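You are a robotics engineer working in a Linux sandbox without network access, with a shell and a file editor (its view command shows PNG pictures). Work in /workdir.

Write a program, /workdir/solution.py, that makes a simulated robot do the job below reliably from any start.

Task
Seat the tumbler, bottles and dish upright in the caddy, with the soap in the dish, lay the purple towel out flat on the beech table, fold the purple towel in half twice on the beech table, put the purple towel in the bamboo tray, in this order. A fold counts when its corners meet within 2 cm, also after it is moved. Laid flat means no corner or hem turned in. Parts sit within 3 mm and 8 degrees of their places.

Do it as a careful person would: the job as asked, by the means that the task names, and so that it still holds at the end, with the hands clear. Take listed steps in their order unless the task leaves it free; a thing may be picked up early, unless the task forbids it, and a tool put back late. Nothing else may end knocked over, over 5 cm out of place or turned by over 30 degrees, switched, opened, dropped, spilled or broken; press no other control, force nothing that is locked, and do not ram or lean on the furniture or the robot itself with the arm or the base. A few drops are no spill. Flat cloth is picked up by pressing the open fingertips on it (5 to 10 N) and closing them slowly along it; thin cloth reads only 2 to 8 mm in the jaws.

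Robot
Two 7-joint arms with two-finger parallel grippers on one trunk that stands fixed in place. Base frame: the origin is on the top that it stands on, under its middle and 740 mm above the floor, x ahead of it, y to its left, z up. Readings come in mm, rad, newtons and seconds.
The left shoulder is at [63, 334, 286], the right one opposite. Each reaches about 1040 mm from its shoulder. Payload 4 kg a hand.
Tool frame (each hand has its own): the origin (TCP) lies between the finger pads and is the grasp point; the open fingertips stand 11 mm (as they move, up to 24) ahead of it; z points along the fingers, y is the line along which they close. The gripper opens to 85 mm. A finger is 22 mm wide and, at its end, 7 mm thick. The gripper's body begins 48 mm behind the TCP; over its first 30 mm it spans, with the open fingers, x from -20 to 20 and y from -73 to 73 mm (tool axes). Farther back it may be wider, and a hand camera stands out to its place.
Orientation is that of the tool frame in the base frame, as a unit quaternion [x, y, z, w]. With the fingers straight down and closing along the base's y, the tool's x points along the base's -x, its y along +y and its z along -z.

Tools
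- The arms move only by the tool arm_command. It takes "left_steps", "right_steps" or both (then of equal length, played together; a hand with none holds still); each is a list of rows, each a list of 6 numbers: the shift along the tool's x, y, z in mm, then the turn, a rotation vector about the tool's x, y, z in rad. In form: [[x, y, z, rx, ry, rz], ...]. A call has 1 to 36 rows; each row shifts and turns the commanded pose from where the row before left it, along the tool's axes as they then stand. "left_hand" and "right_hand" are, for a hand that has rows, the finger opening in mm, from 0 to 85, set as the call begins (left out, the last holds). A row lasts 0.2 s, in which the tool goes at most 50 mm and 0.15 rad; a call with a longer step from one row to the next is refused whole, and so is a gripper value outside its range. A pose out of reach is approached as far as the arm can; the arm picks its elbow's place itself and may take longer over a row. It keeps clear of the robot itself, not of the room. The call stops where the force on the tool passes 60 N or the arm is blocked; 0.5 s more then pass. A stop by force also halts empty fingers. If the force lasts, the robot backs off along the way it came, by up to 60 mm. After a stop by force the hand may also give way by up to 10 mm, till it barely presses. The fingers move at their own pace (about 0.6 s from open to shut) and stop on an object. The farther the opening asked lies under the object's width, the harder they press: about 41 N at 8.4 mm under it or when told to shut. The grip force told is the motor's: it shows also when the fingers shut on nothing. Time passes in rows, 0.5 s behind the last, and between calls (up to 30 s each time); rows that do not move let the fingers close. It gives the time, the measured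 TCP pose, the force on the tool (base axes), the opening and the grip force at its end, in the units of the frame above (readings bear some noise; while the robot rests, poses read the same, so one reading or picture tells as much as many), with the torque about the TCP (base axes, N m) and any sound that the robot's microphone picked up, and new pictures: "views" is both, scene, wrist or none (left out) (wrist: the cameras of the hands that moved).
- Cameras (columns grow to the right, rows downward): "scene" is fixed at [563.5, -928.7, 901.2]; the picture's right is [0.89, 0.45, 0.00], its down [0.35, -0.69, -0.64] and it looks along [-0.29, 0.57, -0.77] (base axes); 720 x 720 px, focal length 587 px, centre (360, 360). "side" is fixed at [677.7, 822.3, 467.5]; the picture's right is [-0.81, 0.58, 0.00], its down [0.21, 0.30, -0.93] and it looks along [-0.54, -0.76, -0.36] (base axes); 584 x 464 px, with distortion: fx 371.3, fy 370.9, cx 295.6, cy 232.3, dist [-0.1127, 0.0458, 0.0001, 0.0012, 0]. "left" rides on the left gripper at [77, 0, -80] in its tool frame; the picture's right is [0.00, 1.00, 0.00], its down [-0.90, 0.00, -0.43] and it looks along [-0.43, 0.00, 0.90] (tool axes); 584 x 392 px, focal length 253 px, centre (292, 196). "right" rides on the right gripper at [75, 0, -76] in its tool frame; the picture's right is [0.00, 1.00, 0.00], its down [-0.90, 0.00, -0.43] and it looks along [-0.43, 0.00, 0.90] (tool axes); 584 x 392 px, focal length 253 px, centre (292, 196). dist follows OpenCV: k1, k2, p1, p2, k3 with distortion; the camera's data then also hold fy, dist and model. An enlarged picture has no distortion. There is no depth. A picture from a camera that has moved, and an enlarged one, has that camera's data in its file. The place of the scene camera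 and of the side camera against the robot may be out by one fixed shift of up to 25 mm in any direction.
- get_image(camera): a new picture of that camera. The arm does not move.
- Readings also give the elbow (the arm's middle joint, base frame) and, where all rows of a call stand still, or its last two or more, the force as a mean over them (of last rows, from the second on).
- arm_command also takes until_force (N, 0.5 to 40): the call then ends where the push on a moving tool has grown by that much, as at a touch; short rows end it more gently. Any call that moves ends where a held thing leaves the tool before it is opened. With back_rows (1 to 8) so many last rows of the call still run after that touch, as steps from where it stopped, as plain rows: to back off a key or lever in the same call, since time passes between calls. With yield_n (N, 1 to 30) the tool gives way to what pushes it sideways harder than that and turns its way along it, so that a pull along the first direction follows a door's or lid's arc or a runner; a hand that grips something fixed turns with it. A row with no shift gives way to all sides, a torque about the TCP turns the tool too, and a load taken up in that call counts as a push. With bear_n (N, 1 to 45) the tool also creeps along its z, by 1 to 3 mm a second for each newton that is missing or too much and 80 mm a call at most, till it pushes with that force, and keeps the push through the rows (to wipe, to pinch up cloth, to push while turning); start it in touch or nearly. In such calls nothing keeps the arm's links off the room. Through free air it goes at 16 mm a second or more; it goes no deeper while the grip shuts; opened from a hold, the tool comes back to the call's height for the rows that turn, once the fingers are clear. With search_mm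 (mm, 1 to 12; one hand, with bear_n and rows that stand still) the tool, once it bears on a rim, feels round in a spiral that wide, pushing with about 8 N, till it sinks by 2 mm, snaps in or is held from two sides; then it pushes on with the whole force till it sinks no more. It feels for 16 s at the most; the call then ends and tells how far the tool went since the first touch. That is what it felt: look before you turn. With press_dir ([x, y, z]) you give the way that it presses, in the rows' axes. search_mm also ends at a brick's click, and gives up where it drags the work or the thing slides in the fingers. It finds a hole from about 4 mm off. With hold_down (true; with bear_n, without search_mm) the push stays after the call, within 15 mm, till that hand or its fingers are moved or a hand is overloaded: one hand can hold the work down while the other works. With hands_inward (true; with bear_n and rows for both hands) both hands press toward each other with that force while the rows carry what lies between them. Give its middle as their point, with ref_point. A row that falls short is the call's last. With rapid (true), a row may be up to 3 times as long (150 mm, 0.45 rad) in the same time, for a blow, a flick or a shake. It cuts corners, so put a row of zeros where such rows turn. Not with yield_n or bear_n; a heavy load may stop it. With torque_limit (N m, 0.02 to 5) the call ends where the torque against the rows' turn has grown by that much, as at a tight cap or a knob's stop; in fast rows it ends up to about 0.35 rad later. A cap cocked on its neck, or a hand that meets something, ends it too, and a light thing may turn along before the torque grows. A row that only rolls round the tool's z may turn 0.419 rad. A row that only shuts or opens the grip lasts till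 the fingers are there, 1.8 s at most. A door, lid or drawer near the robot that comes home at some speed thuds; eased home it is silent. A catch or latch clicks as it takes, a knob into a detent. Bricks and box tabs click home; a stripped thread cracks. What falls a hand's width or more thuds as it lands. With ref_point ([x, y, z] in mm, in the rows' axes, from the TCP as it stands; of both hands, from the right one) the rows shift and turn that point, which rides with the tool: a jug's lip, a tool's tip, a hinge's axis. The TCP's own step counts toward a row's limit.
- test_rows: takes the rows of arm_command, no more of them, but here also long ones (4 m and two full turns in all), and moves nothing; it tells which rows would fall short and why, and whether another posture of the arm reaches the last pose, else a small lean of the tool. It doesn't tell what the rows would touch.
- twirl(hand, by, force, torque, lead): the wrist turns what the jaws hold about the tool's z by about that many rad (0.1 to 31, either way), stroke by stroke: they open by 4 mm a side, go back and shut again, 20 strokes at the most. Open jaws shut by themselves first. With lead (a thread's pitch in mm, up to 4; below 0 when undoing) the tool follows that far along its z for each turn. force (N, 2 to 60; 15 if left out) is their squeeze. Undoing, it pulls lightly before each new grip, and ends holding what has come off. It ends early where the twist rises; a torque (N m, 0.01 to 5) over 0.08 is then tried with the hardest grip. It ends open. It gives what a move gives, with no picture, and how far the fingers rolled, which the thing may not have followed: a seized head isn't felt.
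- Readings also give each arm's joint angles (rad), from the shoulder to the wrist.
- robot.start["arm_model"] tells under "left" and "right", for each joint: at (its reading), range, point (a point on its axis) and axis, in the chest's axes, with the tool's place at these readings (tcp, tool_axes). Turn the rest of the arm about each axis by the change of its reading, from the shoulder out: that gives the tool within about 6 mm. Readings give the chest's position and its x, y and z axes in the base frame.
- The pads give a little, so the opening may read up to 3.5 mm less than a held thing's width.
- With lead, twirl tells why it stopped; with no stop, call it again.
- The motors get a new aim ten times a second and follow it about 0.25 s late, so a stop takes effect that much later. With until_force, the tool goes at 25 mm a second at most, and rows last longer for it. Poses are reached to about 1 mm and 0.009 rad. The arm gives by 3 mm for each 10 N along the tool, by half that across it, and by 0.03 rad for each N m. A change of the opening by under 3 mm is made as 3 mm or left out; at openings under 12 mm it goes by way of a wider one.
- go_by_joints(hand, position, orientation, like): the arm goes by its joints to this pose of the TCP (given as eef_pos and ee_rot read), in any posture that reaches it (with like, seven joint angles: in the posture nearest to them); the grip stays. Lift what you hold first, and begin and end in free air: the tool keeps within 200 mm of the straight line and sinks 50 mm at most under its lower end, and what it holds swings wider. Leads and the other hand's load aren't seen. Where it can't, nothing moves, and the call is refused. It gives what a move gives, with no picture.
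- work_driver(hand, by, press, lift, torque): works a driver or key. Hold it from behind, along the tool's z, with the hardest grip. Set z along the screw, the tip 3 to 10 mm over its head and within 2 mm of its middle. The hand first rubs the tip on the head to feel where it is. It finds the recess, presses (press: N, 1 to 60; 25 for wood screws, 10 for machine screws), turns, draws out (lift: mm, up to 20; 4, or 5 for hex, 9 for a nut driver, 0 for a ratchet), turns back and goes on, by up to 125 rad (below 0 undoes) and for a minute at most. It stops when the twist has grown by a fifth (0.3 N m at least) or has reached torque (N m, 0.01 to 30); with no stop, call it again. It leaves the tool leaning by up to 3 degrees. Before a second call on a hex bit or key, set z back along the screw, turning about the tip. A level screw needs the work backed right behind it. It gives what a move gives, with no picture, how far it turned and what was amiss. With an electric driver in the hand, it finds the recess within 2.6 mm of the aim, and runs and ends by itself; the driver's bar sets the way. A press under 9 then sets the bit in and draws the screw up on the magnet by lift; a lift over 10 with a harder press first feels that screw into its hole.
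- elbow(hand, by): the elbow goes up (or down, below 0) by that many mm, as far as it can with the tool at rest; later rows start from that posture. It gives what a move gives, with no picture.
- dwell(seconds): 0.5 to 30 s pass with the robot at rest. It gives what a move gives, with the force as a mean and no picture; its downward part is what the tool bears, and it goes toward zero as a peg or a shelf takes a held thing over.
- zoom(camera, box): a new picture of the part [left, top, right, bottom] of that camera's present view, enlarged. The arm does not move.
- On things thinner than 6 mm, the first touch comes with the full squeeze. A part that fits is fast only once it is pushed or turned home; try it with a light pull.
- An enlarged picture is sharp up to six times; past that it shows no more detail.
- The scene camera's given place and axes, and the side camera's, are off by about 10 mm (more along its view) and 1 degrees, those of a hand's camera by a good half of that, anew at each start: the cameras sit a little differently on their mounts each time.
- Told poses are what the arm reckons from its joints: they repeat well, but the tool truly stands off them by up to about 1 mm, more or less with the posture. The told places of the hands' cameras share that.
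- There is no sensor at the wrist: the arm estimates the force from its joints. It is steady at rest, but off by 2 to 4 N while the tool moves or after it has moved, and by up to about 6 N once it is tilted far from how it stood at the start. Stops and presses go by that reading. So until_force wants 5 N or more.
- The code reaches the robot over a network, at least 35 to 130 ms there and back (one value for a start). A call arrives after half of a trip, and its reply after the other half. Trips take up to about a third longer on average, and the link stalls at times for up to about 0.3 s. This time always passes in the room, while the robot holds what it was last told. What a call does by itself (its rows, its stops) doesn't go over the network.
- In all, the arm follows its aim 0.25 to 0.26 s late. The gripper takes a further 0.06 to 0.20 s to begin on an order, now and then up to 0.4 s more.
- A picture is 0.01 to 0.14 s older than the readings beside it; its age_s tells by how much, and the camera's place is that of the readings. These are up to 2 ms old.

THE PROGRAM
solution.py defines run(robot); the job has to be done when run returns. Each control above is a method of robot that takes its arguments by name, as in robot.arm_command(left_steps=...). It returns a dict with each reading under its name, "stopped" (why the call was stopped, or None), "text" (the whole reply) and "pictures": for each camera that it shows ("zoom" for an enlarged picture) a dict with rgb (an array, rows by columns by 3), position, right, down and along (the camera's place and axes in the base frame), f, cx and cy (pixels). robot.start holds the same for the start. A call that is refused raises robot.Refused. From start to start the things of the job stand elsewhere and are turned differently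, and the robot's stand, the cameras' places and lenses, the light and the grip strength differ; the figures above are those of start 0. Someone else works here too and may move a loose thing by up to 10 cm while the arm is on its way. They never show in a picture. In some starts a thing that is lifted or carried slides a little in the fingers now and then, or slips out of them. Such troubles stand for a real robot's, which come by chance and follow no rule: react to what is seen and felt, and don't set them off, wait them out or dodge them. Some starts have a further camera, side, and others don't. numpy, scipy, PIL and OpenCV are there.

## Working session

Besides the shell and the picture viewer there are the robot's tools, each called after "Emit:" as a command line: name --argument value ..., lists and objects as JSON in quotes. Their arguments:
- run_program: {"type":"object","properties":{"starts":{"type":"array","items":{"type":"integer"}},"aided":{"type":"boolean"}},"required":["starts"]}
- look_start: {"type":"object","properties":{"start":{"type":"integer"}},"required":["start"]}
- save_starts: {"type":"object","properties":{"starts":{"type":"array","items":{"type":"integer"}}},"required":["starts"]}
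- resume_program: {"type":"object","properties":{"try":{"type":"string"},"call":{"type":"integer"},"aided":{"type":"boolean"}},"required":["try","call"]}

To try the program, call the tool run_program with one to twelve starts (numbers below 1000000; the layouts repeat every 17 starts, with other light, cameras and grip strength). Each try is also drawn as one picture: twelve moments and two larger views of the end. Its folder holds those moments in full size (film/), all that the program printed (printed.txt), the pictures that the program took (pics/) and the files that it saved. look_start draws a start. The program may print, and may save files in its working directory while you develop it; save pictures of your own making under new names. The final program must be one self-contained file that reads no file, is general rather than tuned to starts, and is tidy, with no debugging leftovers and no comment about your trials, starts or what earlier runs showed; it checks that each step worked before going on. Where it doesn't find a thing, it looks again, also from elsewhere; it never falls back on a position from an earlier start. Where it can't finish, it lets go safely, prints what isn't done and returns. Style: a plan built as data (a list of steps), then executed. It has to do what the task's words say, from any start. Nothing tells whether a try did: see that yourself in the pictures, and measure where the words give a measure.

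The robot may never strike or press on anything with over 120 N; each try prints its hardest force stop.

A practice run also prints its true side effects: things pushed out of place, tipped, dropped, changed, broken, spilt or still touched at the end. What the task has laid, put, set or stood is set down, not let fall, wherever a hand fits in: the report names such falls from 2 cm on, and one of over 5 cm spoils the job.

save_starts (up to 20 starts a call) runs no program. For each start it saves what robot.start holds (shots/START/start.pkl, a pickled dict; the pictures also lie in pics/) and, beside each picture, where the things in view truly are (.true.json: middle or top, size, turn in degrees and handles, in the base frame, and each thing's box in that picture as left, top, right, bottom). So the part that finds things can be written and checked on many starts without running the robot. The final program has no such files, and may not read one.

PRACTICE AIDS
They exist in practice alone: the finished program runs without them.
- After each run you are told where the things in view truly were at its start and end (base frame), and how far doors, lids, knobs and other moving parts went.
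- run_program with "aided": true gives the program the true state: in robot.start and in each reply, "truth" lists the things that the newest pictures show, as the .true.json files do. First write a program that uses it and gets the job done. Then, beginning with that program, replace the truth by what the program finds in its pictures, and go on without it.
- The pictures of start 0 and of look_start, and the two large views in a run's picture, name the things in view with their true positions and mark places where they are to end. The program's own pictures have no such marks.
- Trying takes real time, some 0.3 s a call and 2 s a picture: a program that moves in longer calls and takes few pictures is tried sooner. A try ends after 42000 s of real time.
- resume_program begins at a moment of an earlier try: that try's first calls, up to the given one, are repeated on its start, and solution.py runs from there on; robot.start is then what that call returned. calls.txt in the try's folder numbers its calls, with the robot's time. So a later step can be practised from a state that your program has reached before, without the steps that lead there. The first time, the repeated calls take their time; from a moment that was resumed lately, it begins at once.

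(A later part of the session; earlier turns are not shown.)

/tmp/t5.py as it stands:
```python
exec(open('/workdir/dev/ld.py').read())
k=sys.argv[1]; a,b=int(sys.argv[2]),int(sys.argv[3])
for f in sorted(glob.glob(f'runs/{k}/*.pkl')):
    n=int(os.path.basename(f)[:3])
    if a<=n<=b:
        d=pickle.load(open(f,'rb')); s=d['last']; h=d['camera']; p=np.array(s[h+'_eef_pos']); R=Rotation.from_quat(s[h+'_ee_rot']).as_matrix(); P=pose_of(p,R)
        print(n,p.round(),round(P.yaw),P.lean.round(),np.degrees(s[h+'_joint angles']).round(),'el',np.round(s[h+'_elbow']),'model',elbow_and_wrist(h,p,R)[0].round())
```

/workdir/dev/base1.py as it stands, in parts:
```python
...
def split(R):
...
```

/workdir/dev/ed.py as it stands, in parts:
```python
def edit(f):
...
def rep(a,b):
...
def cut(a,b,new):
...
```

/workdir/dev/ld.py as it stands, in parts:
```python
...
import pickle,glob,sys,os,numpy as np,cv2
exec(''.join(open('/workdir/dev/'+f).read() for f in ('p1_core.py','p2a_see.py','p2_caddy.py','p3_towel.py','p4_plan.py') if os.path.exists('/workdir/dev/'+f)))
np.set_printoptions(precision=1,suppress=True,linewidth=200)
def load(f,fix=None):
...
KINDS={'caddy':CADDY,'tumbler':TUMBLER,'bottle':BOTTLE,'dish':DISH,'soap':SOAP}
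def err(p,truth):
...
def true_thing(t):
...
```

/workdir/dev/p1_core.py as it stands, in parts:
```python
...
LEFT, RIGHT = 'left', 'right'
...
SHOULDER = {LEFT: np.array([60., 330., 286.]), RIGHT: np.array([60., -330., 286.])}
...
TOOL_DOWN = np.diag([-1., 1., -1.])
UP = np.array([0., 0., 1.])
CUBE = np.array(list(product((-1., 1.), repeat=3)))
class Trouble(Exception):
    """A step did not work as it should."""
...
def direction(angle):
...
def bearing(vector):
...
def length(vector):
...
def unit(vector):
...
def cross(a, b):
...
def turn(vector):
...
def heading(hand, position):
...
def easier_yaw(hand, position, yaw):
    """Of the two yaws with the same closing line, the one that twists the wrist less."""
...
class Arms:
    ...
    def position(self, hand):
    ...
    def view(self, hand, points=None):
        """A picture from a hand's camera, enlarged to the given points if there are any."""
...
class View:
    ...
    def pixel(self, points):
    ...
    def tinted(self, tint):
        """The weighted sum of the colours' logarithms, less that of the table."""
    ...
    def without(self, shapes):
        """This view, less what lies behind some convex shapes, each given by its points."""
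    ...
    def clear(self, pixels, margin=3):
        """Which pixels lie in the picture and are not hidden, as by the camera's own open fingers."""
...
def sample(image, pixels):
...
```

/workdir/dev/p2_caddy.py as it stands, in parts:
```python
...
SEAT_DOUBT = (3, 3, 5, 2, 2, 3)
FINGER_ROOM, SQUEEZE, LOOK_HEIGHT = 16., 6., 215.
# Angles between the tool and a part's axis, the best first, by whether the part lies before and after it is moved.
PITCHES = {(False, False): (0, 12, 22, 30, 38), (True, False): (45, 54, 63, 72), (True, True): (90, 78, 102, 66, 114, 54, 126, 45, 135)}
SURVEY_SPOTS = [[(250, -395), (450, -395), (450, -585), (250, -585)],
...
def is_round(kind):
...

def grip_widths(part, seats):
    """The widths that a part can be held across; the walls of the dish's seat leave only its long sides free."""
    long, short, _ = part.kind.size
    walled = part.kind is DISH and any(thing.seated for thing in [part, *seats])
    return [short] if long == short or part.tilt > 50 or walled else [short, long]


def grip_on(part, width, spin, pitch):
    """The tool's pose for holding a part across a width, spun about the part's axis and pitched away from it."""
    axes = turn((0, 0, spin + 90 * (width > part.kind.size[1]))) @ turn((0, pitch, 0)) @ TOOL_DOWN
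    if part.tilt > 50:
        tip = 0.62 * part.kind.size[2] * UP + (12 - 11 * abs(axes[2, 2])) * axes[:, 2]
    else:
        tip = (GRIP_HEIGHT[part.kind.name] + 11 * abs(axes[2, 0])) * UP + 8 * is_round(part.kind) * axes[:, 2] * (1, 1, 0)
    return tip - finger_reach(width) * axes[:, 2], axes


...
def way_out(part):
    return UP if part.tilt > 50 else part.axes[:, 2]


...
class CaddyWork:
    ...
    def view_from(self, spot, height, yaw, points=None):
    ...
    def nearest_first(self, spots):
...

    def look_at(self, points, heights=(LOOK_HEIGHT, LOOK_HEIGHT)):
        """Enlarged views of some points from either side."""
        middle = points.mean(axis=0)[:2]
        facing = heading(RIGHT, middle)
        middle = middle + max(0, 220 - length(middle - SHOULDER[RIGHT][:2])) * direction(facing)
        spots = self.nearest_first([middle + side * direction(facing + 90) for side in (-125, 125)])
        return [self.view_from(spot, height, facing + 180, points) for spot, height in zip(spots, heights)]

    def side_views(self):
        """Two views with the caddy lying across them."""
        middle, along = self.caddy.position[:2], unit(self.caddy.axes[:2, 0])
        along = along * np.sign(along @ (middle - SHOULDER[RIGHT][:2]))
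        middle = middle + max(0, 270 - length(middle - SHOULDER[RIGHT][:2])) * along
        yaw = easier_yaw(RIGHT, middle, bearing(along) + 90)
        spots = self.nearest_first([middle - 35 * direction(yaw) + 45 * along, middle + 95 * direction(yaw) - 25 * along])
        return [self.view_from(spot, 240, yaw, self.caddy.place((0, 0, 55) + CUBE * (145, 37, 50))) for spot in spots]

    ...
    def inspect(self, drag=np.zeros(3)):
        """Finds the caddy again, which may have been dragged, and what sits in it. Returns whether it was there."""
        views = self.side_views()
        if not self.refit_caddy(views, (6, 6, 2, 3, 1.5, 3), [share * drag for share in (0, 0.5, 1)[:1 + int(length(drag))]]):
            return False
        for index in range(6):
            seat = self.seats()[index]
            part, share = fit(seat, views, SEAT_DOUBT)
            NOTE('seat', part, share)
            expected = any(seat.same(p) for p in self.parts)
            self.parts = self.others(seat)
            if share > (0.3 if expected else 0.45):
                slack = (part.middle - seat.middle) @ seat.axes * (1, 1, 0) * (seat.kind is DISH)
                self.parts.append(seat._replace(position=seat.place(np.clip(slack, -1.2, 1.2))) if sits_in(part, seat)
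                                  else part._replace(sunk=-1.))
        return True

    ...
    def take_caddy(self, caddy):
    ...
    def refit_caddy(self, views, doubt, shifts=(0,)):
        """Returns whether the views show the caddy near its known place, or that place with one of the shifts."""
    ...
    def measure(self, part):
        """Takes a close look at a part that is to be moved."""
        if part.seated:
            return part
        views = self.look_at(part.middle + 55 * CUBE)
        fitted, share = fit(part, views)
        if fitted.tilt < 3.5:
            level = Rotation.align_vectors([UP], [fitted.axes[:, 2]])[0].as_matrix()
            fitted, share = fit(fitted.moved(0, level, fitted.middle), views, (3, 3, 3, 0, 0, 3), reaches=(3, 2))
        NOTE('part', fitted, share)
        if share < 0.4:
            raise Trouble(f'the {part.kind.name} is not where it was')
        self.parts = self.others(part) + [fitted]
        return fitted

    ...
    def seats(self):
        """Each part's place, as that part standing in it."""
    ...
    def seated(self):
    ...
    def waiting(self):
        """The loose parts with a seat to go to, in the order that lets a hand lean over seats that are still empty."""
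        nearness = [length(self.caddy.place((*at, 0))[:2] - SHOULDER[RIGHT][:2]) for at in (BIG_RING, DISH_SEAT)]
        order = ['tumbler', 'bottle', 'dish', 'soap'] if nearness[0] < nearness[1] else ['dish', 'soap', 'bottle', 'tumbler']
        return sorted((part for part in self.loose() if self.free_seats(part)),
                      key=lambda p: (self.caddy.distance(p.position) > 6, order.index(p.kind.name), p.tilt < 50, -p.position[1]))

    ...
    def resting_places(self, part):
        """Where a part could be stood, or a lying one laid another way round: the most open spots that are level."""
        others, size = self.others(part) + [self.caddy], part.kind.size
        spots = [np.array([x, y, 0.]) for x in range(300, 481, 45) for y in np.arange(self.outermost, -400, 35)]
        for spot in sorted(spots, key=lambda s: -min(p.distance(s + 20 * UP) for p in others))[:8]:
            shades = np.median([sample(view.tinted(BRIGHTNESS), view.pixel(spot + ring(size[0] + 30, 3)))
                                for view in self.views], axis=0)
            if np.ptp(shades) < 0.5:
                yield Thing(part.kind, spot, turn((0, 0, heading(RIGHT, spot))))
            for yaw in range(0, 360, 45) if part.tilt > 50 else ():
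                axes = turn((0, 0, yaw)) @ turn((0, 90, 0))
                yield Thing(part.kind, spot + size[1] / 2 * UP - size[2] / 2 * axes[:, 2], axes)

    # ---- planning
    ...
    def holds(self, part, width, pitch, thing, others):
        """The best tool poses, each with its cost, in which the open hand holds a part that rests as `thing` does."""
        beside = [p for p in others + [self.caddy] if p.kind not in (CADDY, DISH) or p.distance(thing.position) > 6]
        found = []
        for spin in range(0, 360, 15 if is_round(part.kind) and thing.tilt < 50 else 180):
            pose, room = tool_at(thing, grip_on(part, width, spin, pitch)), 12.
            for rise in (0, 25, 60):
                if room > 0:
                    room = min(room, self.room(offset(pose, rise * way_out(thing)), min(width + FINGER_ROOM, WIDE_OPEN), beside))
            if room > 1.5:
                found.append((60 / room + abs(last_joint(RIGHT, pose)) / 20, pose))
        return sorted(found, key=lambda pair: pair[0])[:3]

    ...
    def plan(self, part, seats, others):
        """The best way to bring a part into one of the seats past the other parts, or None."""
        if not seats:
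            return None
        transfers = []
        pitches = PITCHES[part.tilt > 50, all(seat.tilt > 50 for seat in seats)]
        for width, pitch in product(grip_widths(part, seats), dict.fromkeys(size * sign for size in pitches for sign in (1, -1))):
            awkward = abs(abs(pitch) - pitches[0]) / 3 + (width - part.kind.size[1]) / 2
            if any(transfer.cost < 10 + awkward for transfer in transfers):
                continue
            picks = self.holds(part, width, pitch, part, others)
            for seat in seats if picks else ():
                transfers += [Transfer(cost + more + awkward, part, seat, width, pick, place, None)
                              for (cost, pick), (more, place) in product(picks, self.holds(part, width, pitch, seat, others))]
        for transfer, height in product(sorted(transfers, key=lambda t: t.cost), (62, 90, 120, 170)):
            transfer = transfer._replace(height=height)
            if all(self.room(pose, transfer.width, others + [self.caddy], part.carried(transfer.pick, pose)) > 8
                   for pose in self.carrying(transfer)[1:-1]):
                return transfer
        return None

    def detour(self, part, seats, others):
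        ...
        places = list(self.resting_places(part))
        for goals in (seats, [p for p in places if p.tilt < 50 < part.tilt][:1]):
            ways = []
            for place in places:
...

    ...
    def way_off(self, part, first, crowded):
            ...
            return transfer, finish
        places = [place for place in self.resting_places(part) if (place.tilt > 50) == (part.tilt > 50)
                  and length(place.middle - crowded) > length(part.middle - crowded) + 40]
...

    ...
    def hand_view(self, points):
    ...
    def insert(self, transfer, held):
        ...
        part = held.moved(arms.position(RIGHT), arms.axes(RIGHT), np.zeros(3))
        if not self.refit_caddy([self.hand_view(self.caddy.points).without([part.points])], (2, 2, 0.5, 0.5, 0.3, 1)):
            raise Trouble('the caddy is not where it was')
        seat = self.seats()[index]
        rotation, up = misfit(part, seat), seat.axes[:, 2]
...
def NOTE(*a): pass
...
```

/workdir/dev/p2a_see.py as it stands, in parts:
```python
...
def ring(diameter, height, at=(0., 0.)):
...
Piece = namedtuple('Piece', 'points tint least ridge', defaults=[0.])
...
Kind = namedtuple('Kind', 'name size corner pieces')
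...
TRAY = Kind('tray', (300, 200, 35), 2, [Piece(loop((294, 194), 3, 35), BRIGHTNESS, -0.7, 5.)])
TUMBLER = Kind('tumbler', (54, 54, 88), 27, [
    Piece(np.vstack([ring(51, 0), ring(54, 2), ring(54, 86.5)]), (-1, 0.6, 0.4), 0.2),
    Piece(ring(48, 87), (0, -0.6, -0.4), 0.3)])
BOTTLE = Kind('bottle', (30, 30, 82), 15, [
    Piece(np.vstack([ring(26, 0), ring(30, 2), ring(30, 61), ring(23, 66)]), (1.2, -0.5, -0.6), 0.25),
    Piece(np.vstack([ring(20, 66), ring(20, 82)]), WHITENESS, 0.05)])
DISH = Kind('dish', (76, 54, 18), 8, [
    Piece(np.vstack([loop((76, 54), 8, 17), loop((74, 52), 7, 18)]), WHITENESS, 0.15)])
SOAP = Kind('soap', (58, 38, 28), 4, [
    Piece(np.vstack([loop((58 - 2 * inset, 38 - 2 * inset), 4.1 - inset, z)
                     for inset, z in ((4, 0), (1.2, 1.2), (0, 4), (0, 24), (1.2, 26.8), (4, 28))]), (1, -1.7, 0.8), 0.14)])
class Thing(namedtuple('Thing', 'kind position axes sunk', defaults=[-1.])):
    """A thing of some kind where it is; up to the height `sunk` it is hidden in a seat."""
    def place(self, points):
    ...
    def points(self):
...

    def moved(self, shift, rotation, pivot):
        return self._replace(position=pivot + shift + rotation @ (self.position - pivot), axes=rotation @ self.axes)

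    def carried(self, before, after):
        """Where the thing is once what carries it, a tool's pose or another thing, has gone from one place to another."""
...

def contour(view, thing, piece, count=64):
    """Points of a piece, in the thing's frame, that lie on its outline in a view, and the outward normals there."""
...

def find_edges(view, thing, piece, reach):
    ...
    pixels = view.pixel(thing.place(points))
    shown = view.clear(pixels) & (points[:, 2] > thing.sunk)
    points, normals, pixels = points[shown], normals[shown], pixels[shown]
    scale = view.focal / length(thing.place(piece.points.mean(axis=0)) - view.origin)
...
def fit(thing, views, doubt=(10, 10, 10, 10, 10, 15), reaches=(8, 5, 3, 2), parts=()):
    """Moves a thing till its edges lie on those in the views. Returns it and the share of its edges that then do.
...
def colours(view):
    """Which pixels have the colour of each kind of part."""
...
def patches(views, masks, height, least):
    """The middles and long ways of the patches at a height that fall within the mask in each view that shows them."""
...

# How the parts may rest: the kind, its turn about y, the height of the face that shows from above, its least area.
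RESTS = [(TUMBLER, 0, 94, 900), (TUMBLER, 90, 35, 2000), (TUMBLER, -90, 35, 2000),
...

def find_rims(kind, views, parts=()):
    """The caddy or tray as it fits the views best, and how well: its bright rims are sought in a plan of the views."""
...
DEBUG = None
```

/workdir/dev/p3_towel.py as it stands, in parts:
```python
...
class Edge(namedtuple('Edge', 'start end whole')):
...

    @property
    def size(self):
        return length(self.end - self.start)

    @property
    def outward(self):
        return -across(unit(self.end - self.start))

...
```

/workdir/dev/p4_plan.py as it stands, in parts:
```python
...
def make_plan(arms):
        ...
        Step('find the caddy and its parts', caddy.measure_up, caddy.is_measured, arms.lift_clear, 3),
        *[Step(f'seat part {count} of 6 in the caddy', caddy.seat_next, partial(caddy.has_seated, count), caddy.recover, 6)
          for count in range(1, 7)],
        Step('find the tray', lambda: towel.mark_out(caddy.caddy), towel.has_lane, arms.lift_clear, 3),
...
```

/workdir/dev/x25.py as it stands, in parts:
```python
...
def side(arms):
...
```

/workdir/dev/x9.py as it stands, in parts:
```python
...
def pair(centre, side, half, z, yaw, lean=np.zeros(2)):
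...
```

```bash
cd /workdir/dev; cp p2_caddy.py old/p2_x25.py; cp p2a_see.py old/p2a_x25.py; cat ed.py; cat > /tmp/e1.py <<'E'
exec(open('/workdir/dev/ed.py').read())
edit('p2a_see.py')
rep('''    def moved(self, shift, rotation, pivot):
''','''    @property
    def stance(self):
        """0 for a thing that stands, 1 for one that lies on its side and 2 for one on its head."""
        return int(self.tilt > 50) + int(self.tilt > 130)

    def moved(self, shift, rotation, pivot):
''')
rep('''def contour(view, thing, piece, count=64):''','''def resting(kind, spot, yaw, along, up):
    """A thing on a level spot, with one of its own axes pointing the way of `yaw` and another up."""
    axes = turn((0, 0, yaw)) @ np.array([along, np.cross(up, along), up])
    return Thing(kind, spot + np.abs(up) @ kind.size / 2 * UP - kind.size[2] / 2 * axes[:, 2], axes)


def contour(view, thing, piece, count=64):''')
rep('''    shown = view.clear(pixels) & (points[:, 2] > thing.sunk)
''','''    facing = piece is not MOUTH or unit(view.origin - thing.place(points[0])) @ thing.axes[:, 2] > 0.15
    shown = view.clear(pixels) & (points[:, 2] > thing.sunk) & facing
''')
rep('''TUMBLER = Kind('tumbler', (54, 54, 88), 27, [
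    Piece(np.vstack([ring(51, 0), ring(54, 2), ring(54, 86.5)]), (-1, 0.6, 0.4), 0.2),
    Piece(ring(48, 87), (0, -0.6, -0.4), 0.3)])
''','''MOUTH = Piece(ring(48, 87), (0, -0.6, -0.4), 0.3)
TUMBLER = Kind('tumbler', (54, 54, 88), 27, [Piece(np.vstack([ring(51, 0), ring(54, 2), ring(54, 86.5)]), (-1, 0.6, 0.4), 0.2), MOUTH])
''')
cut('# How the parts may rest:','def find_rims(kind','''# How the parts may rest: the kind, which of its axes lie along its outline and point up, the height of the face that
# shows from above, and that face's least area.
RESTS = [(TUMBLER, X, UP, 94, 900), (TUMBLER, X, -UP, 94, 900), (TUMBLER, UP, X, 35, 2000), (TUMBLER, -UP, X, 35, 2000),
         (BOTTLE, X, UP, 89, 80), (BOTTLE, UP, X, 20, 1000), (BOTTLE, -UP, X, 20, 1000), (DISH, X, UP, 24, 2200),
         (SOAP, X, UP, 33, 1000), (SOAP, X, Y, 43, 800), (SOAP, Y, X, 63, 500)]


def right_way_round(part, views):
    """The tumbler with its mouth at the darker end; an end that no view shows counts as middling dark."""
    def darkness(tumbler):
        end = tumbler.place(ring(30, TUMBLER.size[2]))
        shades = [np.median(sample(view.tinted(MOUTH.tint), view.pixel(end))) for view in views
                  if unit(view.origin - end[0]) @ tumbler.axes[:, 2] > 0.2 and view.clear(view.pixel(end)).all()]
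        if DEBUG: DEBUG('dark', tumbler, np.round(shades, 2).tolist())
        return np.median(shades or [0.55 if tumbler.stance == 1 else 0.15])
    return max((part, part.moved(0, turn(180 * part.axes[:, 0]), part.middle)), key=darkness) if part.kind is TUMBLER else part


def find_parts(views, rises, kind=None):
    """The parts, or those of a kind, that the views show resting at these heights, each as it fits them best."""
    masks, found = [colours(view) for view in views], []
    for (sort, along, up, height, least), rise in product([rest for rest in RESTS if kind is None or rest[0] is kind], rises):
        for middle, yaw in patches(views, [mask[sort.name] for mask in masks], height + rise, least):
            found.append(fit(resting(sort, np.r_[middle, rise + 4], yaw, along, up), views, reaches=(12, 8, 5, 3)))
    parts = []
    for part, share in sorted(found, key=lambda pair: -pair[1]):
        if DEBUG: DEBUG('found', part, share)
        taken = any(p.kind is part.kind and length(p.middle - part.middle) < 0.9 * part.kind.size[1] for p in parts)
        if share > 0.45 and abs(abs(part.tilt - 90) - 45) > 20 and not taken:
            parts.append(part)
    return [right_way_round(part, views) for part in parts]


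''')
edit('p1_core.py')
rep('UP = np.array([0., 0., 1.])','X, Y, UP = np.eye(3)')
edit('p2_caddy.py')
rep('''# Angles between the tool and a part's axis, the best first, by whether the part lies before and after it is moved.
PITCHES = {(False, False): (0, 12, 22, 30, 38), (True, False): (45, 54, 63, 72), (True, True): (90, 78, 102, 66, 114, 54, 126, 45, 135)}''',
'''# Angles between the tool and a part's axis, the best first, by the part's stance before and after it is moved.
PITCHES = {(0, 0): (0, 12, 22, 30, 38), (1, 0): (45, 54, 63, 72), (1, 1): (90, 78, 102, 66, 114, 54, 126, 45, 135),
           (2, 1): (135, 126, 117, 144)}''')
cut('def grip_widths(part, seats):','def grip_on(','''def is_on_edge(part):
    return abs(part.axes[2, 1]) > 0.7 and not is_round(part.kind)


def grip_widths(part, seats):
    """The widths that a part can be held across; the walls of the dish's seat leave only its long sides free."""
    long, short, _ = part.kind.size
    walled = part.kind is DISH and any(thing.seated for thing in [part, *seats])
    return [long] if is_on_edge(part) else [short] if long == short or part.stance or walled else [short, long]


''')
rep('''    if part.tilt > 50:
        tip = 0.62''','''    if part.stance:
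        tip = 0.62''')
rep("return UP if part.tilt > 50 else part.axes[:, 2]","return UP if part.stance else part.axes[:, 2]")
rep('''    def look_at(self, points, heights=(LOOK_HEIGHT, LOOK_HEIGHT)):
        """Enlarged views of some points from either side."""
        middle = points.mean(axis=0)[:2]
        facing = heading(RIGHT, middle)
        middle = middle + max(0, 220 - length(middle - SHOULDER[RIGHT][:2])) * direction(facing)
        spots = self.nearest_first([middle + side * direction(facing + 90) for side in (-125, 125)])
        return [self.view_from(spot, height, facing + 180, points) for spot, height in zip(spots, heights)]
''','''    def look_at(self, points, heights=(LOOK_HEIGHT, LOOK_HEIGHT), line=None):
        """Enlarged views of some points from either side, or from either end of a line through them."""
        middle = points.mean(axis=0)[:2]
        facing = heading(RIGHT, middle)
        yaw = facing + 180 if line is None else easier_yaw(RIGHT, middle, bearing(line) + 90)
        room = 220 + 110 * abs(direction(yaw + 90) @ direction(facing))
        middle = middle + max(0, room - length(middle - SHOULDER[RIGHT][:2])) * direction(facing)
        spots = self.nearest_first([middle + side * direction(yaw + 90) for side in (-125, 125)])
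        return [self.view_from(spot, height, yaw, points) for spot, height in zip(spots, heights)]
''')
rep('''            part, share = fit(seat, views, SEAT_DOUBT)
            NOTE('seat', part, share)
''','''            part, share = fit(seat, views, SEAT_DOUBT)
            part = right_way_round(part, views)
            NOTE('seat', part, share)
''')
rep('''        views = self.look_at(part.middle + 55 * CUBE)
        fitted, share = fit(part, views)
''','''        views = self.look_at(part.middle + 55 * CUBE, line=part.axes[:, 2] if part.kind is TUMBLER and part.stance == 1 else None)
        rivals = find_parts(views, (0, 18), part.kind) if self.touched else []
        fitted, share = max((fit(guess, views) for guess in [part, *filter(part.same, rivals)]), key=lambda pair: pair[1])
        fitted = right_way_round(fitted, views)
''')
rep("order.index(p.kind.name), p.tilt < 50, -p.position[1]))","order.index(p.kind.name), -p.stance, -p.position[1]))")
rep('''            if np.ptp(shades) < 0.5:
                yield Thing(part.kind, spot, turn((0, 0, heading(RIGHT, spot))))
            for yaw in range(0, 360, 45) if part.tilt > 50 else ():
                axes = turn((0, 0, yaw)) @ turn((0, 90, 0))
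                yield Thing(part.kind, spot + size[1] / 2 * UP - size[2] / 2 * axes[:, 2], axes)
''','''            for spin in (0, 90, 45, 135)[:1 if is_round(part.kind) else 4] if np.ptp(shades) < 0.5 else ():
                yield resting(part.kind, spot, heading(RIGHT, spot) + spin, X, UP)
            for yaw in range(0, 360, 45) if part.stance else ():
                yield resting(part.kind, spot, yaw, UP, Y if is_on_edge(part) else X)
''')
rep("15 if is_round(part.kind) and thing.tilt < 50 else 180","15 if is_round(part.kind) and thing.stance != 1 else 180")
rep('''        if not seats:
            return None
        transfers = []
        pitches = PITCHES[part.tilt > 50, all(seat.tilt > 50 for seat in seats)]
''','''        if not seats or part.stance and seats[0].seated and not is_round(part.kind):    # the fingers would meet the rim
            return None
        transfers = []
        pitches = PITCHES.get((part.stance, seats[0].stance), ())
''')
rep("[p for p in places if p.tilt < 50 < part.tilt][:1]","[p for p in places if part.stance and not p.stance][:1]")
rep("if (place.tilt > 50) == (part.tilt > 50)","if place.stance == min(part.stance, 1)")
rep('''        if not self.refit_caddy([self.hand_view(self.caddy.points).without([part.points])], (2, 2, 0.5, 0.5, 0.3, 1)):
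            raise Trouble('the caddy is not where it was')
''','''        views, doubt = [self.hand_view(self.caddy.points).without([part.points])], (2, 2, 0.5, 0.5, 0.3, 1)
        if kind is SOAP:    # the hand and the seated parts hide most of the caddy
            dish = next(p for p in self.seated() if p.kind is DISH)
            self.take_caddy(self.caddy.carried(dish, fit(dish, views, doubt)[0]))
        elif not self.refit_caddy(views, doubt):
            raise Trouble('the caddy is not where it was')
''')
edit('p4_plan.py')
rep("caddy.recover, 6)\n          for","caddy.recover, 8)\n          for")
E
python3 /tmp/e1.py; grep -n "tilt" p2_caddy.py p2a_see.py | cut -c1-150; grep -nw "X\|Y" p3_towel.py p1_core.py
```

```text
def edit(f):
    global s,F
    s=open('/workdir/dev/'+f).read(); F='/workdir/dev/'+f
def rep(a,b):
    global s
    assert s.count(a)==1,(s.count(a),a)
    s=s.replace(a,b); open(F,'w').write(s)
def cut(a,b,new):
    global s
    i=s.index(a); j=s.index(b,i); s=s[:i]+new+s[j:]; open(F,'w').write(s)
p2_caddy.py:235:        if fitted.tilt < 3.5:
p2a_see.py:65:    def tilt(self):
p2a_see.py:71:        return int(self.tilt > 50) + int(self.tilt > 130)
p2a_see.py:234:        if share > 0.45 and abs(abs(part.tilt - 90) - 45) > 20 and not taken:
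p1_core.py:26:X, Y, UP = np.eye(3)
```

```bash
cd /workdir/runs; cat > /tmp/d3.py <<'E'
exec(open('/workdir/dev/ld.py').read())
for d in sorted(glob.glob('01[4-7]_start*')+glob.glob('02[27]_start*')):
    out={}
    for f in sorted(glob.glob(d+'/*.pkl')):
        k=[n for n in ('survey','look_at','side_views') if n in f]
        if not k or len(out.get(k[0],[]))>7 or 'is_flat' in f or 'outline' in f: continue
        try: v=load(f,True)
        except Exception as e: continue
        t=[t for t in v.truth if 'tumbler' in t['name']]
        if not t or t[0]['tilt']>3 or v.hand!='right': continue
        T=true_thing(t[0]); px=v.pixel(T.place(ring(30,88))); px2=v.pixel(T.place(ring(40,88)))
        if v.clear(px2).all() and sample(colours(v)['tumbler'].astype(float),px).mean()>.9: out.setdefault(k[0],[]).append((np.median(sample(v.tinted(MOUTH.tint),px)),np.percentile(sample(v.tinted(MOUTH.tint),px2),80)))
    print(d,{k:(np.round(np.min(a,0),2).tolist(),np.round(np.median(a,0),2).tolist()) for k,a in out.items()})
E
python3 /tmp/d3.py
```

```text
014_start0 {'survey': ([0.9399999976158142, 1.2100000381469727], [1.0299999713897705, 1.3300000429153442])}
014_start1 {'look_at': ([1.0800000429153442, 1.399999976158142], [1.1100000143051147, 1.4299999475479126]), 'survey': ([0.9900000095367432, 1.25], [1.0, 1.309999942779541])}
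014_start10 {'survey': ([0.5899999737739563, 0.699999988079071], [0.949999988079071, 1.149999976158142]), 'look_at': ([0.8700000047683716, 1.1399999856948853], [0.9800000190734863, 1.2699999809265137])}
014_start11 {'look_at': ([0.9399999976158142, 1.1799999475479126], [1.0, 1.25]), 'survey': ([0.9300000071525574, 0.8899999856948853], [1.059999942779541, 1.149999976158142])}
014_start3 {'survey': ([0.7799999713897705, 0.8799999952316284], [1.0099999904632568, 1.2699999809265137]), 'look_at': ([0.8700000047683716, 1.1699999570846558], [0.9300000071525574, 1.2200000286102295])}
014_start4 {'survey': ([0.8500000238418579, 0.9300000071525574], [0.9900000095367432, 1.1299999952316284]), 'look_at': ([0.8600000143051147, 1.1799999475479126], [1.0099999904632568, 1.2000000476837158])}
015_start1 {}
015_start12 {'look_at': ([0.9700000286102295, 1.2100000381469727], [1.0199999809265137, 1.2799999713897705]), 'survey': ([1.0099999904632568, 1.2599999904632568], [1.059999942779541, 1.2999999523162842])}
015_start15 {'look_at': ([0.9300000071525574, 1.159999966621399], [0.9599999785423279, 1.3300000429153442])}
015_start2 {'survey': ([0.9300000071525574, 1.0399999618530273], [1.0299999713897705, 1.2400000095367432]), 'look_at': ([0.9399999976158142, 1.1699999570846558], [1.0199999809265137, 1.3200000524520874])}
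015_start3 {'survey': ([0.800000011920929, 0.8700000047683716], [1.0099999904632568, 1.2400000095367432]), 'look_at': ([0.8199999928474426, 1.1799999475479126], [0.9599999785423279, 1.2200000286102295])}
015_start9 {'survey': ([0.8799999952316284, 1.0199999809265137], [0.9599999785423279, 1.1699999570846558]), 'look_at': ([0.9300000071525574, 1.1799999475479126], [1.0099999904632568, 1.25])}
016_start3 {}
017_start3 {}
022_start17 {'survey': ([0.8799999952316284, 1.090000033378601], [0.9300000071525574, 1.190000057220459]), 'look_at': ([0.8500000238418579, 1.149999976158142], [0.9100000262260437, 1.25])}
022_start18 {'survey': ([0.949999988079071, 1.190000057220459], [0.9900000095367432, 1.2799999713897705])}
022_start19 {'survey': ([0.9900000095367432, 1.149999976158142], [1.0299999713897705, 1.2899999618530273]), 'look_at': ([0.9700000286102295, 1.2300000190734863], [0.9800000190734863, 1.2300000190734863]), 'side_views': ([0.9800000190734863, 1.149999976158142], [1.0499999523162842, 1.3700000047683716])}
022_start20 {'survey': ([0.8399999737739563, 1.0099999904632568], [1.0199999809265137, 1.3200000524520874]), 'look_at': ([1.0099999904632568, 1.2100000381469727], [1.0099999904632568, 1.25]), 'side_views': ([0.9800000190734863, 1.2300000190734863], [0.9900000095367432, 1.2599999904632568])}
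022_start21 {'survey': ([0.9599999785423279, 1.25], [1.0499999523162842, 1.2599999904632568]), 'look_at': ([0.9900000095367432, 1.2200000286102295], [1.0, 1.25]), 'side_views': ([0.8999999761581421, 1.0499999523162842], [0.9700000286102295, 1.3700000047683716])}
022_start22 {'side_views': ([0.8700000047683716, 1.0499999523162842], [0.9300000071525574, 1.190000057220459])}
027_start18 {}
027_start40 {}
027_start41 {'side_views': ([0.9100000262260437, 1.149999976158142], [0.9900000095367432, 1.309999942779541]), 'look_at': ([0.9599999785423279, 1.409999966621399], [0.9599999785423279, 1.409999966621399])}
027_start42 {'side_views': ([0.8399999737739563, 1.0299999713897705], [0.8600000143051147, 1.2799999713897705])}
027_start43 {'survey': ([0.9200000166893005, 1.0700000524520874], [0.9900000095367432, 1.2799999713897705]), 'look_at': ([0.9300000071525574, 1.2000000476837158], [0.9900000095367432, 1.2400000095367432]), 'side_views': ([0.9300000071525574, 1.0800000429153442], [1.0199999809265137, 1.3200000524520874])}
027_start44 {'survey': ([0.7599999904632568, 0.8399999737739563], [0.9100000262260437, 1.100000023841858])}
```

```bash
cd /workdir/dev; cat > /tmp/e1.py <<'E'
exec(open('/workdir/dev/ed.py').read())
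edit('p2a_see.py')
rep("[0.55 if tumbler.stance == 1 else 0.15]","[0.55]")
edit('p2_caddy.py')
cut("    def look_at(self, points,","    def side_views",'''    def look_at(self, points, heights=(LOOK_HEIGHT, LOOK_HEIGHT)):
        """Enlarged views of some points from either side."""
        middle = points.mean(axis=0)[:2]
        facing = heading(RIGHT, middle)
        middle = middle + max(0, 220 - length(middle - SHOULDER[RIGHT][:2])) * direction(facing)
        spots = self.nearest_first([middle + side * direction(facing + 90) for side in (-125, 125)])
        return [self.view_from(spot, height, facing + 180, points) for spot, height in zip(spots, heights)]

''')
cut("        views = self.look_at(part.middle + 55 * CUBE, line","        if fitted.tilt < 3.5",'''        views = self.look_at(part.middle + 55 * CUBE)
        fitted, share = fit(part, views)
        for rival in filter(part.same, find_parts(views, (0, 18), part.kind) if share < 0.75 and self.touched else ()):
            rival, its_share = fit(rival, views)
            if its_share > share + 0.1:
                fitted, share = rival, its_share
        fitted = right_way_round(fitted, views)
''')
E
python3 /tmp/e1.py; cd ../runs; cat > /tmp/d4.py <<'E'
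exec(open('/workdir/dev/ld.py').read())
import time
for d in sys.argv[1:]:
    fs=[f for f in sorted(glob.glob(d+'/*_survey.pkl')) if 'measure_up' in f or 'recover' in f]
    groups=[]; 
    for f in fs:
        n=int(os.path.basename(f)[:3])
        if groups and n-groups[-1][0]<=3 and len(groups[-1][1])<(4): groups[-1][0]=n; groups[-1][1].append(f)
        else: groups.append([n,[f]])
    seen=set()
    for n,g in groups:
        if len(g)<4: continue
        V=[load(f,True) for f in g]; tr={ (t['name'],tuple(t['centre'])):t for v in V for t in v.truth if t['name'].split()[-1] in KINDS and 'caddy' not in t['name']}
        key=tuple(sorted(tr))
        if key in seen: continue
        seen.add(key); t0=time.time()
        P=find_parts(V,(0,18,34) if 'recover' in g[0] else (0,)); out=[]
        for t in tr.values():
            c=[p for p in P if p.kind.name==t['name'].split()[-1] and length(p.middle-t['centre'])<30]
            if not c: out.append('MISS '+t['name'].split()[-1]+str(t['centre'])+str(t['tilt'])); continue
            p=c[0]; e=length(p.middle-t['centre'])
            if e>4.5 or abs(p.tilt-t['tilt'])>8 or t['tilt']>20 and p.kind is not BOTTLE: out.append(err(p,list(tr.values()))+str(p.axes[:,2].round(1)))
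        print(d,n,len(P),f'{time.time()-t0:.1f}s',out)
E
python3 /tmp/d4.py 027_start* 022_start* 015_start* 014_start* 2>&1 | cut -c1-250
```

```text
027_start18 21 6 2.5s []
027_start40 21 6 2.6s []
027_start40 54 7 8.8s ['tumb e(-6.8,1.4,-8.1) tilt 80.2/90[-1.  -0.1  0.2]']
027_start41 21 6 3.4s []
027_start41 148 5 8.2s ['MISS tumbler[273.0, -410.0, 62.0]0']
027_start42 21 6 3.6s []
027_start43 21 6 3.6s []
027_start43 72 5 8.6s ['MISS tumbler[323.0, -407.0, 62.0]0', 'soap e(0.6,-1.3,4.0) tilt 14.3/0 yaw -1.0[-0.   0.2  1. ]']
027_start43 133 5 7.1s ['MISS tumbler[323.0, -407.0, 62.0]0', 'soap e(0.6,-1.3,3.6) tilt 13.5/0 yaw -1.2[-0.   0.2  1. ]']
027_start43 188 5 7.4s ['MISS tumbler[323.0, -407.0, 62.0]0', 'bott e(-1.2,5.0,0.8) tilt 8.4/0[ 0.  -0.1  1. ]', 'soap e(0.6,-1.2,3.7) tilt 13.7/0 yaw -1.2[-0.   0.2  1. ]']
027_start43 234 5 9.1s ['MISS tumbler[323.0, -407.0, 62.0]0', 'soap e(0.8,-1.2,3.7) tilt 14.1/0 yaw -1.1[-0.1  0.2  1. ]']
027_start43 263 5 8.9s ['MISS tumbler[323.0, -407.0, 62.0]0', 'soap e(-0.0,-0.9,3.8) tilt 13.9/0 yaw -0.9[-0.   0.2  1. ]']
027_start44 21 6 3.5s []
027_start44 72 6 9.0s ['soap e(0.4,0.2,2.4) tilt 89.2/90 yaw -71.8[ 1.  -0.1  0. ]']
027_start44 96 6 7.7s ['soap e(0.7,-0.8,2.0) tilt 89.1/90 yaw -27.9[ 1.  -0.1  0. ]']
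027_start44 168 6 7.7s ['soap e(-0.0,-0.9,2.3) tilt 89.4/90 yaw -18.8[ 1. -0.  0.]']
022_start17 21 6 2.8s ['soap e(-0.3,0.9,4.1) tilt 12.8/0 yaw -0.9[-0.   0.2  1. ]']
022_start18 21 6 3.4s []
022_start18 141 5 8.4s ['MISS tumbler[378.0, -418.0, 62.0]0']
022_start19 21 6 3.1s ['soap e(-0.1,-0.4,3.9) tilt 11.5/0 yaw -1.2[-0.1  0.2  1. ]']
022_start20 21 6 3.2s ['soap e(-0.8,-1.3,0.9) tilt 0.2/9 yaw -2.7[-0. -0.  1.]']
022_start21 21 6 3.4s ['bott e(-4.9,1.6,1.6) tilt 6.7/0[ 0.1 -0.   1. ]']
022_start22 21 6 2.8s ['soap e(0.1,-1.2,5.2) tilt 3.8/0 yaw 0.3[-0. -0.  1.]']
```

```bash
cd /tmp/dry; ls | head -30; cat t3.py; ls /workdir/dev | head -80
```

```text
a.txt
b.txt
log.txt
o0
o1
t1.py
t2.py
t3.py
t4.py
t5.py
import warnings; warnings.simplefilter("ignore")
import sys; sys.path[:0]=['/workdir','/workdir/dev']
import fake,solution as S,numpy as np,pickle,builtins
S.pickle=type('P',(),{'dump':staticmethod(lambda *a:0)}); S.cv2.imwrite=lambda *a:0; S.open=lambda *a:builtins.open('/dev/null','wb')
def true_thing(t):
    k=S.KINDS[t['name'].split()[-1]]; R=S.turn((0,0,t['yaw']+90))
    if t['tilt']==90: R=R@S.turn((0,90,0))
    return S.Thing(k,np.array(t['centre'])-k.size[2]/2*R[:,2],R)
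S.align=lambda v,m:np.zeros(6); S.Arms.is_calibrated=lambda s:True
def fit(thing,views,doubt=None,*a,**k):
    if doubt is S.SEAT_DOUBT: return thing,.9*any(thing.same(p) for p in CW[0].parts)
    return thing,.9
S.fit=fit; S.layer_corners=lambda v,c,*a:np.array([c,c+3]); S.scene=S.side=lambda a:None; S.LIMIT[0]=1e9
CW=[]; ci=S.CaddyWork.__init__
def init(s,a): ci(s,a); CW[:]=[s]
S.CaddyWork.__init__=init
class R(fake.Robot):
    def zoom(s,camera,box): r=s.get_image(camera); r['pictures']={'zoom':r['pictures'][camera]}; return r
    def arm_command(s,**k):
        r=super().arm_command(**k)
        if not S.SHOW_TOWEL[0]:
            r['right_grip_force']=s.st['right_grip_force']=20
            if 'right_hand' in k and len(k['right_steps'])==1: r['right_opening']=s.st['right_opening']=k['right_hand']+4
        return r
    size=(1,1)
W=S.TowelWork
def after(name,f):
    g=getattr(W,name)
    def h(w,*a): g(w,*a); f(w)
    setattr(W,name,h)
def put(size,mid,turn=0): r.size,r.mid,r.turn=size,mid,turn
after('mark_out',lambda w:put((380,300),(380,w.flat_y)))
after('spread',lambda w:put((497,297),(312,w.flat_y)))
after('fold_lengthwise',lambda w:put((250,297),(420,w.fold_y)))
after('fold_across',lambda w:put((250,150),(420,w.fold_y-50)))
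after('put_in',lambda w:put((250,150),w.tray.position[:2],S.bearing(w.tray.axes[:,0])))
for k in map(int,sys.argv[1:]):
    r=R(k); th=[true_thing(t) for t in r.start['truth'] if t['name'].split()[-1] in S.KINDS]; t=[x for x in r.start['truth'] if x['name']=='towel tray'][0]
    S.find_parts=lambda *v:th[1:]; S.find_rims=lambda kind,*k:(th[0],.9) if kind is S.CADDY else (S.Thing(S.TRAY,np.r_[t['top'][:2],0],S.turn((0,0,t['yaw']+90))),1)
    print('==',k); S.COUNT[0]=0; S.run(r); print(S.COUNT[0],'calls')
base0.py
base1.py
cl.sh
common.py
crop.py
dbg.py
ed.py
f2.py
fake.py
final.py
last_surveys.py
ld.py
mk.py
mont.py
old
old_p1.py
old_p3.py
p1_core.py
p2_caddy.py
p2a_see.py
p3_towel.py
p4_plan.py
pi.py
pi2.py
plan.py
res.py
x10.py
x11.py
x12.py
x13.py
x14.py
x18.py
x19.py
x20.py
x21.py
x22.py
x23.py
x24.py
x25.py
x8.py
x9.py
```

```bash
cd /workdir/runs/027_start40; cat > /tmp/d1.py <<'E'
exec(open('/workdir/dev/ld.py').read())
S=[load(f,True) for f in ('048_recover_survey.pkl','050_recover_survey.pkl','052_recover_survey.pkl','054_recover_survey.pkl')]
def DEBUG(w,p,s):
    if p.kind is TUMBLER: print(w,err(p,S[0].truth),p.axes[:,2].round(2),s)
P=find_parts(S,(0,18,34))
for p in P: print(err(p,S[0].truth),p.middle)
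V=[load(f,True) for f in ('060_look_at_view_from.pkl','062_look_at_view_from.pkl')]
p=[p for p in P if p.kind is TUMBLER][0]
f,s=fit(p,V); print(err(f,V[0].truth),s)
for r in find_parts(V,(0,18),TUMBLER): f,s=fit(r,V); print(err(f,V[0].truth),s)
os.chdir('../027_start44'); DEBUG=None
V=[load(f,True) for f in ('078_look_at_view_from.pkl','080_look_at_view_from.pkl')]
for r in find_parts(V,(0,18),SOAP): f,s=fit(r,V); print(err(f,V[0].truth),s,f.axes.round(2))
E
python3 /tmp/d1.py
```

```text
found tumb e(-6.8,1.4,-8.1) tilt 80.2/90 [-1.  -0.1  0.2] 0.9765625
found tumb e(-8.1,1.5,-8.9) tilt 83.3/90 [-1.  -0.1  0.1] 0.921875
found tumb e(1.0,-0.6,5.3) tilt 96.4/90 [-1.  -0.1 -0.1] 0.90625
found tumb e(-4.5,1.5,-6.8) tilt 99.3/90 [ 1.   0.1 -0.2] 0.7552083333333334
found tumb e(-7.5,2.0,-10.9) tilt 103.0/90 [ 1.   0.1 -0.2] 0.7447916666666666
found tumb e(3.2,-0.5,4.4) tilt 90.3/90 [ 1.   0.1 -0. ] 0.5625
found tumb e(31.7,-5.4,31.7) tilt 164.4/90 [-0.1  0.2 -1. ] 0.5078125
found tumb e(16.0,-2.9,18.6) tilt 163.7/90 [-0.1  0.2 -1. ] 0.484375
found tumb e(26.6,-3.8,26.7) tilt 15.6/90 [ 0.1 -0.2  1. ] 0.26953125
found tumb e(30.7,-5.8,30.0) tilt 16.8/90 [ 0.1 -0.2  1. ] 0.25
dark tumb e(-6.8,1.4,-8.1) tilt 80.2/90 [-1.  -0.1  0.2] []
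dark tumb e(-6.8,1.4,-8.1) tilt 99.8/90 [ 1.   0.1 -0.2] [0.38999998569488525]
dark tumb e(31.7,-5.4,31.7) tilt 164.4/90 [-0.1  0.2 -1. ] []
dark tumb e(31.7,-5.4,31.7) tilt 15.6/90 [ 0.1 -0.2  1. ] [0.019999999552965164, -0.0]
soap e(-0.8,0.8,-0.4) tilt 8.7/9 yaw 1.1 [ 533.2 -510.2   17.6]
tumb e(-6.8,1.4,-8.1) tilt 80.2/90 [  93.2 -596.6   18.9]
bott e(0.4,0.9,-0.2) tilt 91.1/90 [ 331.4 -637.1   14.8]
dish e(-0.3,1.9,-1.6) tilt 5.1/0 yaw 0.9 [ 435.7 -579.1   13.4]
bott e(0.0,0.6,-1.1) tilt 1.0/0 [ 545.  -573.4   39.9]
bott e(-0.6,0.9,0.6) tilt 0.4/0 [ 247.4 -507.1   47.6]
tumb e(31.7,-5.4,31.7) tilt 164.4/90 [ 131.7 -603.4   58.7]
tumb e(-0.9,0.6,-1.0) tilt 89.5/90 0.5989583333333334
found tumb e(-0.8,0.2,-0.2) tilt 89.7/90 [-1.  -0.1  0. ] 0.8125
found tumb e(-5.2,-5.1,14.5) tilt 90.2/90 [-1.  -0.1 -0. ] 0.5
found tumb e(-0.4,0.3,-0.3) tilt 91.3/90 [ 1.   0.1 -0. ] 0.4895833333333333
found tumb e(-4.1,-5.5,16.9) tilt 100.1/90 [ 1.   0.1 -0.2] 0.484375
dark tumb e(-0.8,0.2,-0.2) tilt 89.7/90 [-1.  -0.1  0. ] [0.7599999904632568]
dark tumb e(-0.8,0.2,-0.2) tilt 90.3/90 [ 1.   0.1 -0. ] [0.25999999046325684]
tumb e(-0.7,0.2,-0.2) tilt 89.8/90 0.796875
soap e(-0.2,0.2,-1.0) tilt 89.0/90 yaw 85.1 1.0 [[ 0.1 -0.   1. ]
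 [ 1.  -0.  -0.1]
 [ 0.   1.   0. ]]
```

```bash
cd /tmp/dry; cat t5.py; cat /workdir/dev/fake.py; cat /workdir/dev/mk.py
```

```text
exec(open('t3.py').read().split('for k in map')[0].replace('S.LIMIT[0]=1e9','pass'))
r=R(6); r.size=(400,300); a=S.Arms(r); S.ARMS[:]=[a]
a.move({'right':a.reachable('right',(400,-260,300),112),'left':a.reachable('left',(311,10,260),270)}); a.move({'right':a.reachable('right',(400,-260,43),112)},openings={'right':3})
a.move({'right':a.reachable('right',(605,-184,440),102),'left':a.reachable('left',(636,63,395),262)},openings={'right':3,'left':3})
r.start.update(r.st); r.start['pictures']={h:r.get_image(h)['pictures'][h] for h in S.HANDS}
C=S.Corner(np.array([243.,-50]),90,0,(S.direction(-54),S.direction(42)))
S.Outline.corners=lambda *a:[C]
S.run(r); print(open('log.txt').read()[-1500:])
# kinematic dry run: python dev/fake.py start  (pictures are synthetic: a flat towel) - catches plain bugs
import traceback,pickle,sys,json,glob,numpy as np
from scipy.spatial.transform import Rotation as Rot
import os, solution as S; VERB=os.environ.get('V')
class Robot:
    class Refused(Exception): pass
    def __init__(s,k):
        s.start=pickle.load(open(f'/workdir/shots/{k}/start.pkl','rb')); s.st={k:v for k,v in s.start.items()}
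        s.start['truth']=json.load(open(glob.glob(f'/workdir/shots/{k}/pics/*scene.true.json')[0]))['things']; s.st['truth']=s.start['truth']
    def fk(s,h,q):
        a=s.start['arm_model'][h]; R=np.eye(3); t=np.zeros(3); P=[];A=[]
        for k in range(7):
            p=R@a['point'][k]+t; ax=R@a['axis'][k]; ax/=np.linalg.norm(ax); P.append(p); A.append(ax)
            Q=Rot.from_rotvec(ax*(q[k]-a['at'][k])).as_matrix(); R=Q@R; t=Q@(t-p)+p
        c=np.array(s.start['chest position'])
        return R@a['tcp']+t+c, R@np.array(a['tool_axes']).T, np.array(P)+c, np.array(A)
    def ik(s,h,q,p,R,n=5,pull=.05):
        lo,hi=np.array(s.start['arm_model'][h]['range']).T
        for it in range(n):
            x,M,P,A=s.fk(h,q); e=np.r_[(p-x)/300,Rot.from_matrix(R@M.T).as_rotvec()]
            J=np.vstack([np.cross(A,x-P).T/300,A.T]); Ji=J.T@np.linalg.inv(J@J.T+1e-4*np.eye(6))
            g=np.zeros(7); g[2]=-pull*q[2]; g+=0.3*(np.maximum(lo+.15-q,0)-np.maximum(q-hi+.15,0))
            q=np.clip(q+np.clip(Ji@e+(np.eye(7)-Ji@J)@g,-.3,.3),lo,hi)
        x,M,P,A=s.fk(h,q); return q,np.linalg.norm(p-x)+300*np.linalg.norm(Rot.from_matrix(R@M.T).as_rotvec()),P[3]
    def arm_command(s,**k):
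        for h in('left','right'):
            if h+'_steps' in k:
                rows=np.array(k[h+'_steps']); assert 1<=len(rows)<=36
                assert np.linalg.norm(rows[:,:3],axis=1).max()<=50.01 and np.linalg.norm(rows[:,3:],axis=1).max()<=0.15
                p=np.array(s.st[h+'_eef_pos']); R=Rot.from_quat(s.st[h+'_ee_rot']); q=np.array(s.st[h+'_joint angles']); worst=(0,); back=(0,)
                for r in rows:
                    p=p+R.apply(r[:3]); R=R*Rot.from_rotvec(r[3:]); q,e,el=s.ik(h,q,p,R.as_matrix(),3)
                    worst=max(worst,(round(e),p.round().tolist(),np.degrees(q).round().astype(int).tolist())); back=min(back,(round(el[0]),p.round().tolist()))
                who=[f.name for f in traceback.extract_stack()[:-1] if f.name not in('call','move','carry','T','<lambda>','<module>')][-2:]
                if VERB: print('   ',h[0],who,p.round(),np.degrees(q).round(),S.pose_of(p,R.as_matrix())[1:])
                if worst[0]>12: print('  LIMIT',h,worst,who)
                if back[0]<-120: print('  ELBOW',h,back,who)
                s.st[h+'_eef_pos']=p.tolist(); s.st[h+'_ee_rot']=R.as_quat().tolist(); s.st[h+'_joint angles']=q.tolist(); s.st[h+'_elbow']=el.tolist()
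                if h+'_hand' in k: s.st[h+'_opening']=max(k[h+'_hand'],5)
        s.st['time']+=1; return dict(s.st,stopped=None,text='')
    def elbow(s,hand,by):
        q,e,el=s.ik(hand,np.array(s.st[hand+'_joint angles']),np.array(s.st[hand+'_eef_pos']),Rot.from_quat(s.st[hand+'_ee_rot']).as_matrix(),25,.4)
        s.st[hand+'_joint angles']=q.tolist(); s.st[hand+'_elbow']=el.tolist(); return dict(s.st,stopped=None)
    def go_by_joints(s,hand,position,orientation,like): s.st[hand+'_eef_pos']=position; s.st[hand+'_ee_rot']=orientation; s.st[hand+'_joint angles']=s.ik(hand,np.array(like),np.array(position),Rot.from_quat(orientation).as_matrix(),40)[0].tolist(); return dict(s.st,stopped=None)
    def get_image(s,camera):
        p=dict(s.start['pictures'][camera])
        if camera in('left','right'):
            R0=Rot.from_quat(s.start[camera+'_ee_rot']); R=Rot.from_quat(s.st[camera+'_ee_rot'])*R0.inv()
            p['position']=R.apply(np.array(p['position'])-s.start[camera+'_eef_pos'])+s.st[camera+'_eef_pos']
            for a in('right','down','along'): p[a]=R.apply(p[a])
            v,u=np.mgrid[:392,:584]+.5; d=p['along']+((u-p['cx'])/p['f'])[...,None]*p['right']+((v-p['cy'])/p['f'])[...,None]*p['down']
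            q=p['position']+d*(-p['position'][2]/np.minimum(d[...,2],-.01))[...,None]
            u=S.direction(s.turn); m=(abs((q[...,:2]-s.mid)@u)<s.size[0]/2)&(abs((q[...,:2]-s.mid)@S.across(u))<s.size[1]/2)
            if abs(Rot.from_quat(s.st[camera+'_ee_rot']).as_matrix()[2,2])<.3:
                o=np.array(s.st[('left' if camera=='right' else 'right')+'_eef_pos']); t=(o[1]-p['position'][1])/d[...,1]; q=p['position']+d*t[...,None]
                m=(t>0)&(abs(q[...,0]-o[0])<np.minimum(q[...,2]-(o[2]-540),80))&(q[...,2]<o[2])
            p['rgb']=np.where(m[...,None],np.uint8([120,70,160]),np.uint8([200,180,140]))
        return dict(s.st,pictures={camera:p},stopped=None)
    size=(500,300); turn=0; mid=(310,-70)
# python3 dev/mk.py xNN start... : builds solution.py, with ORDER = variant index by caddy position
import sys,json,glob
src=''.join(open('/workdir/dev/'+f+'.py').read() for f in ('p1_core','p2a_see','p2_caddy','p3_towel','p4_plan','dbg',sys.argv[1]))
O={}
for i,k in enumerate(sys.argv[2:]):
    c=[t for t in json.load(open(glob.glob(f'/workdir/shots/{int(k)%17}/pics/*scene.true.json')[0]))['things'] if 'caddy' in t['name']][0]
    O[tuple(int(x) for x in c['centre'][:2])]=i
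open('/workdir/solution.py','w').write(src.replace('ORDER = {}','ORDER = '+repr(O)))
```

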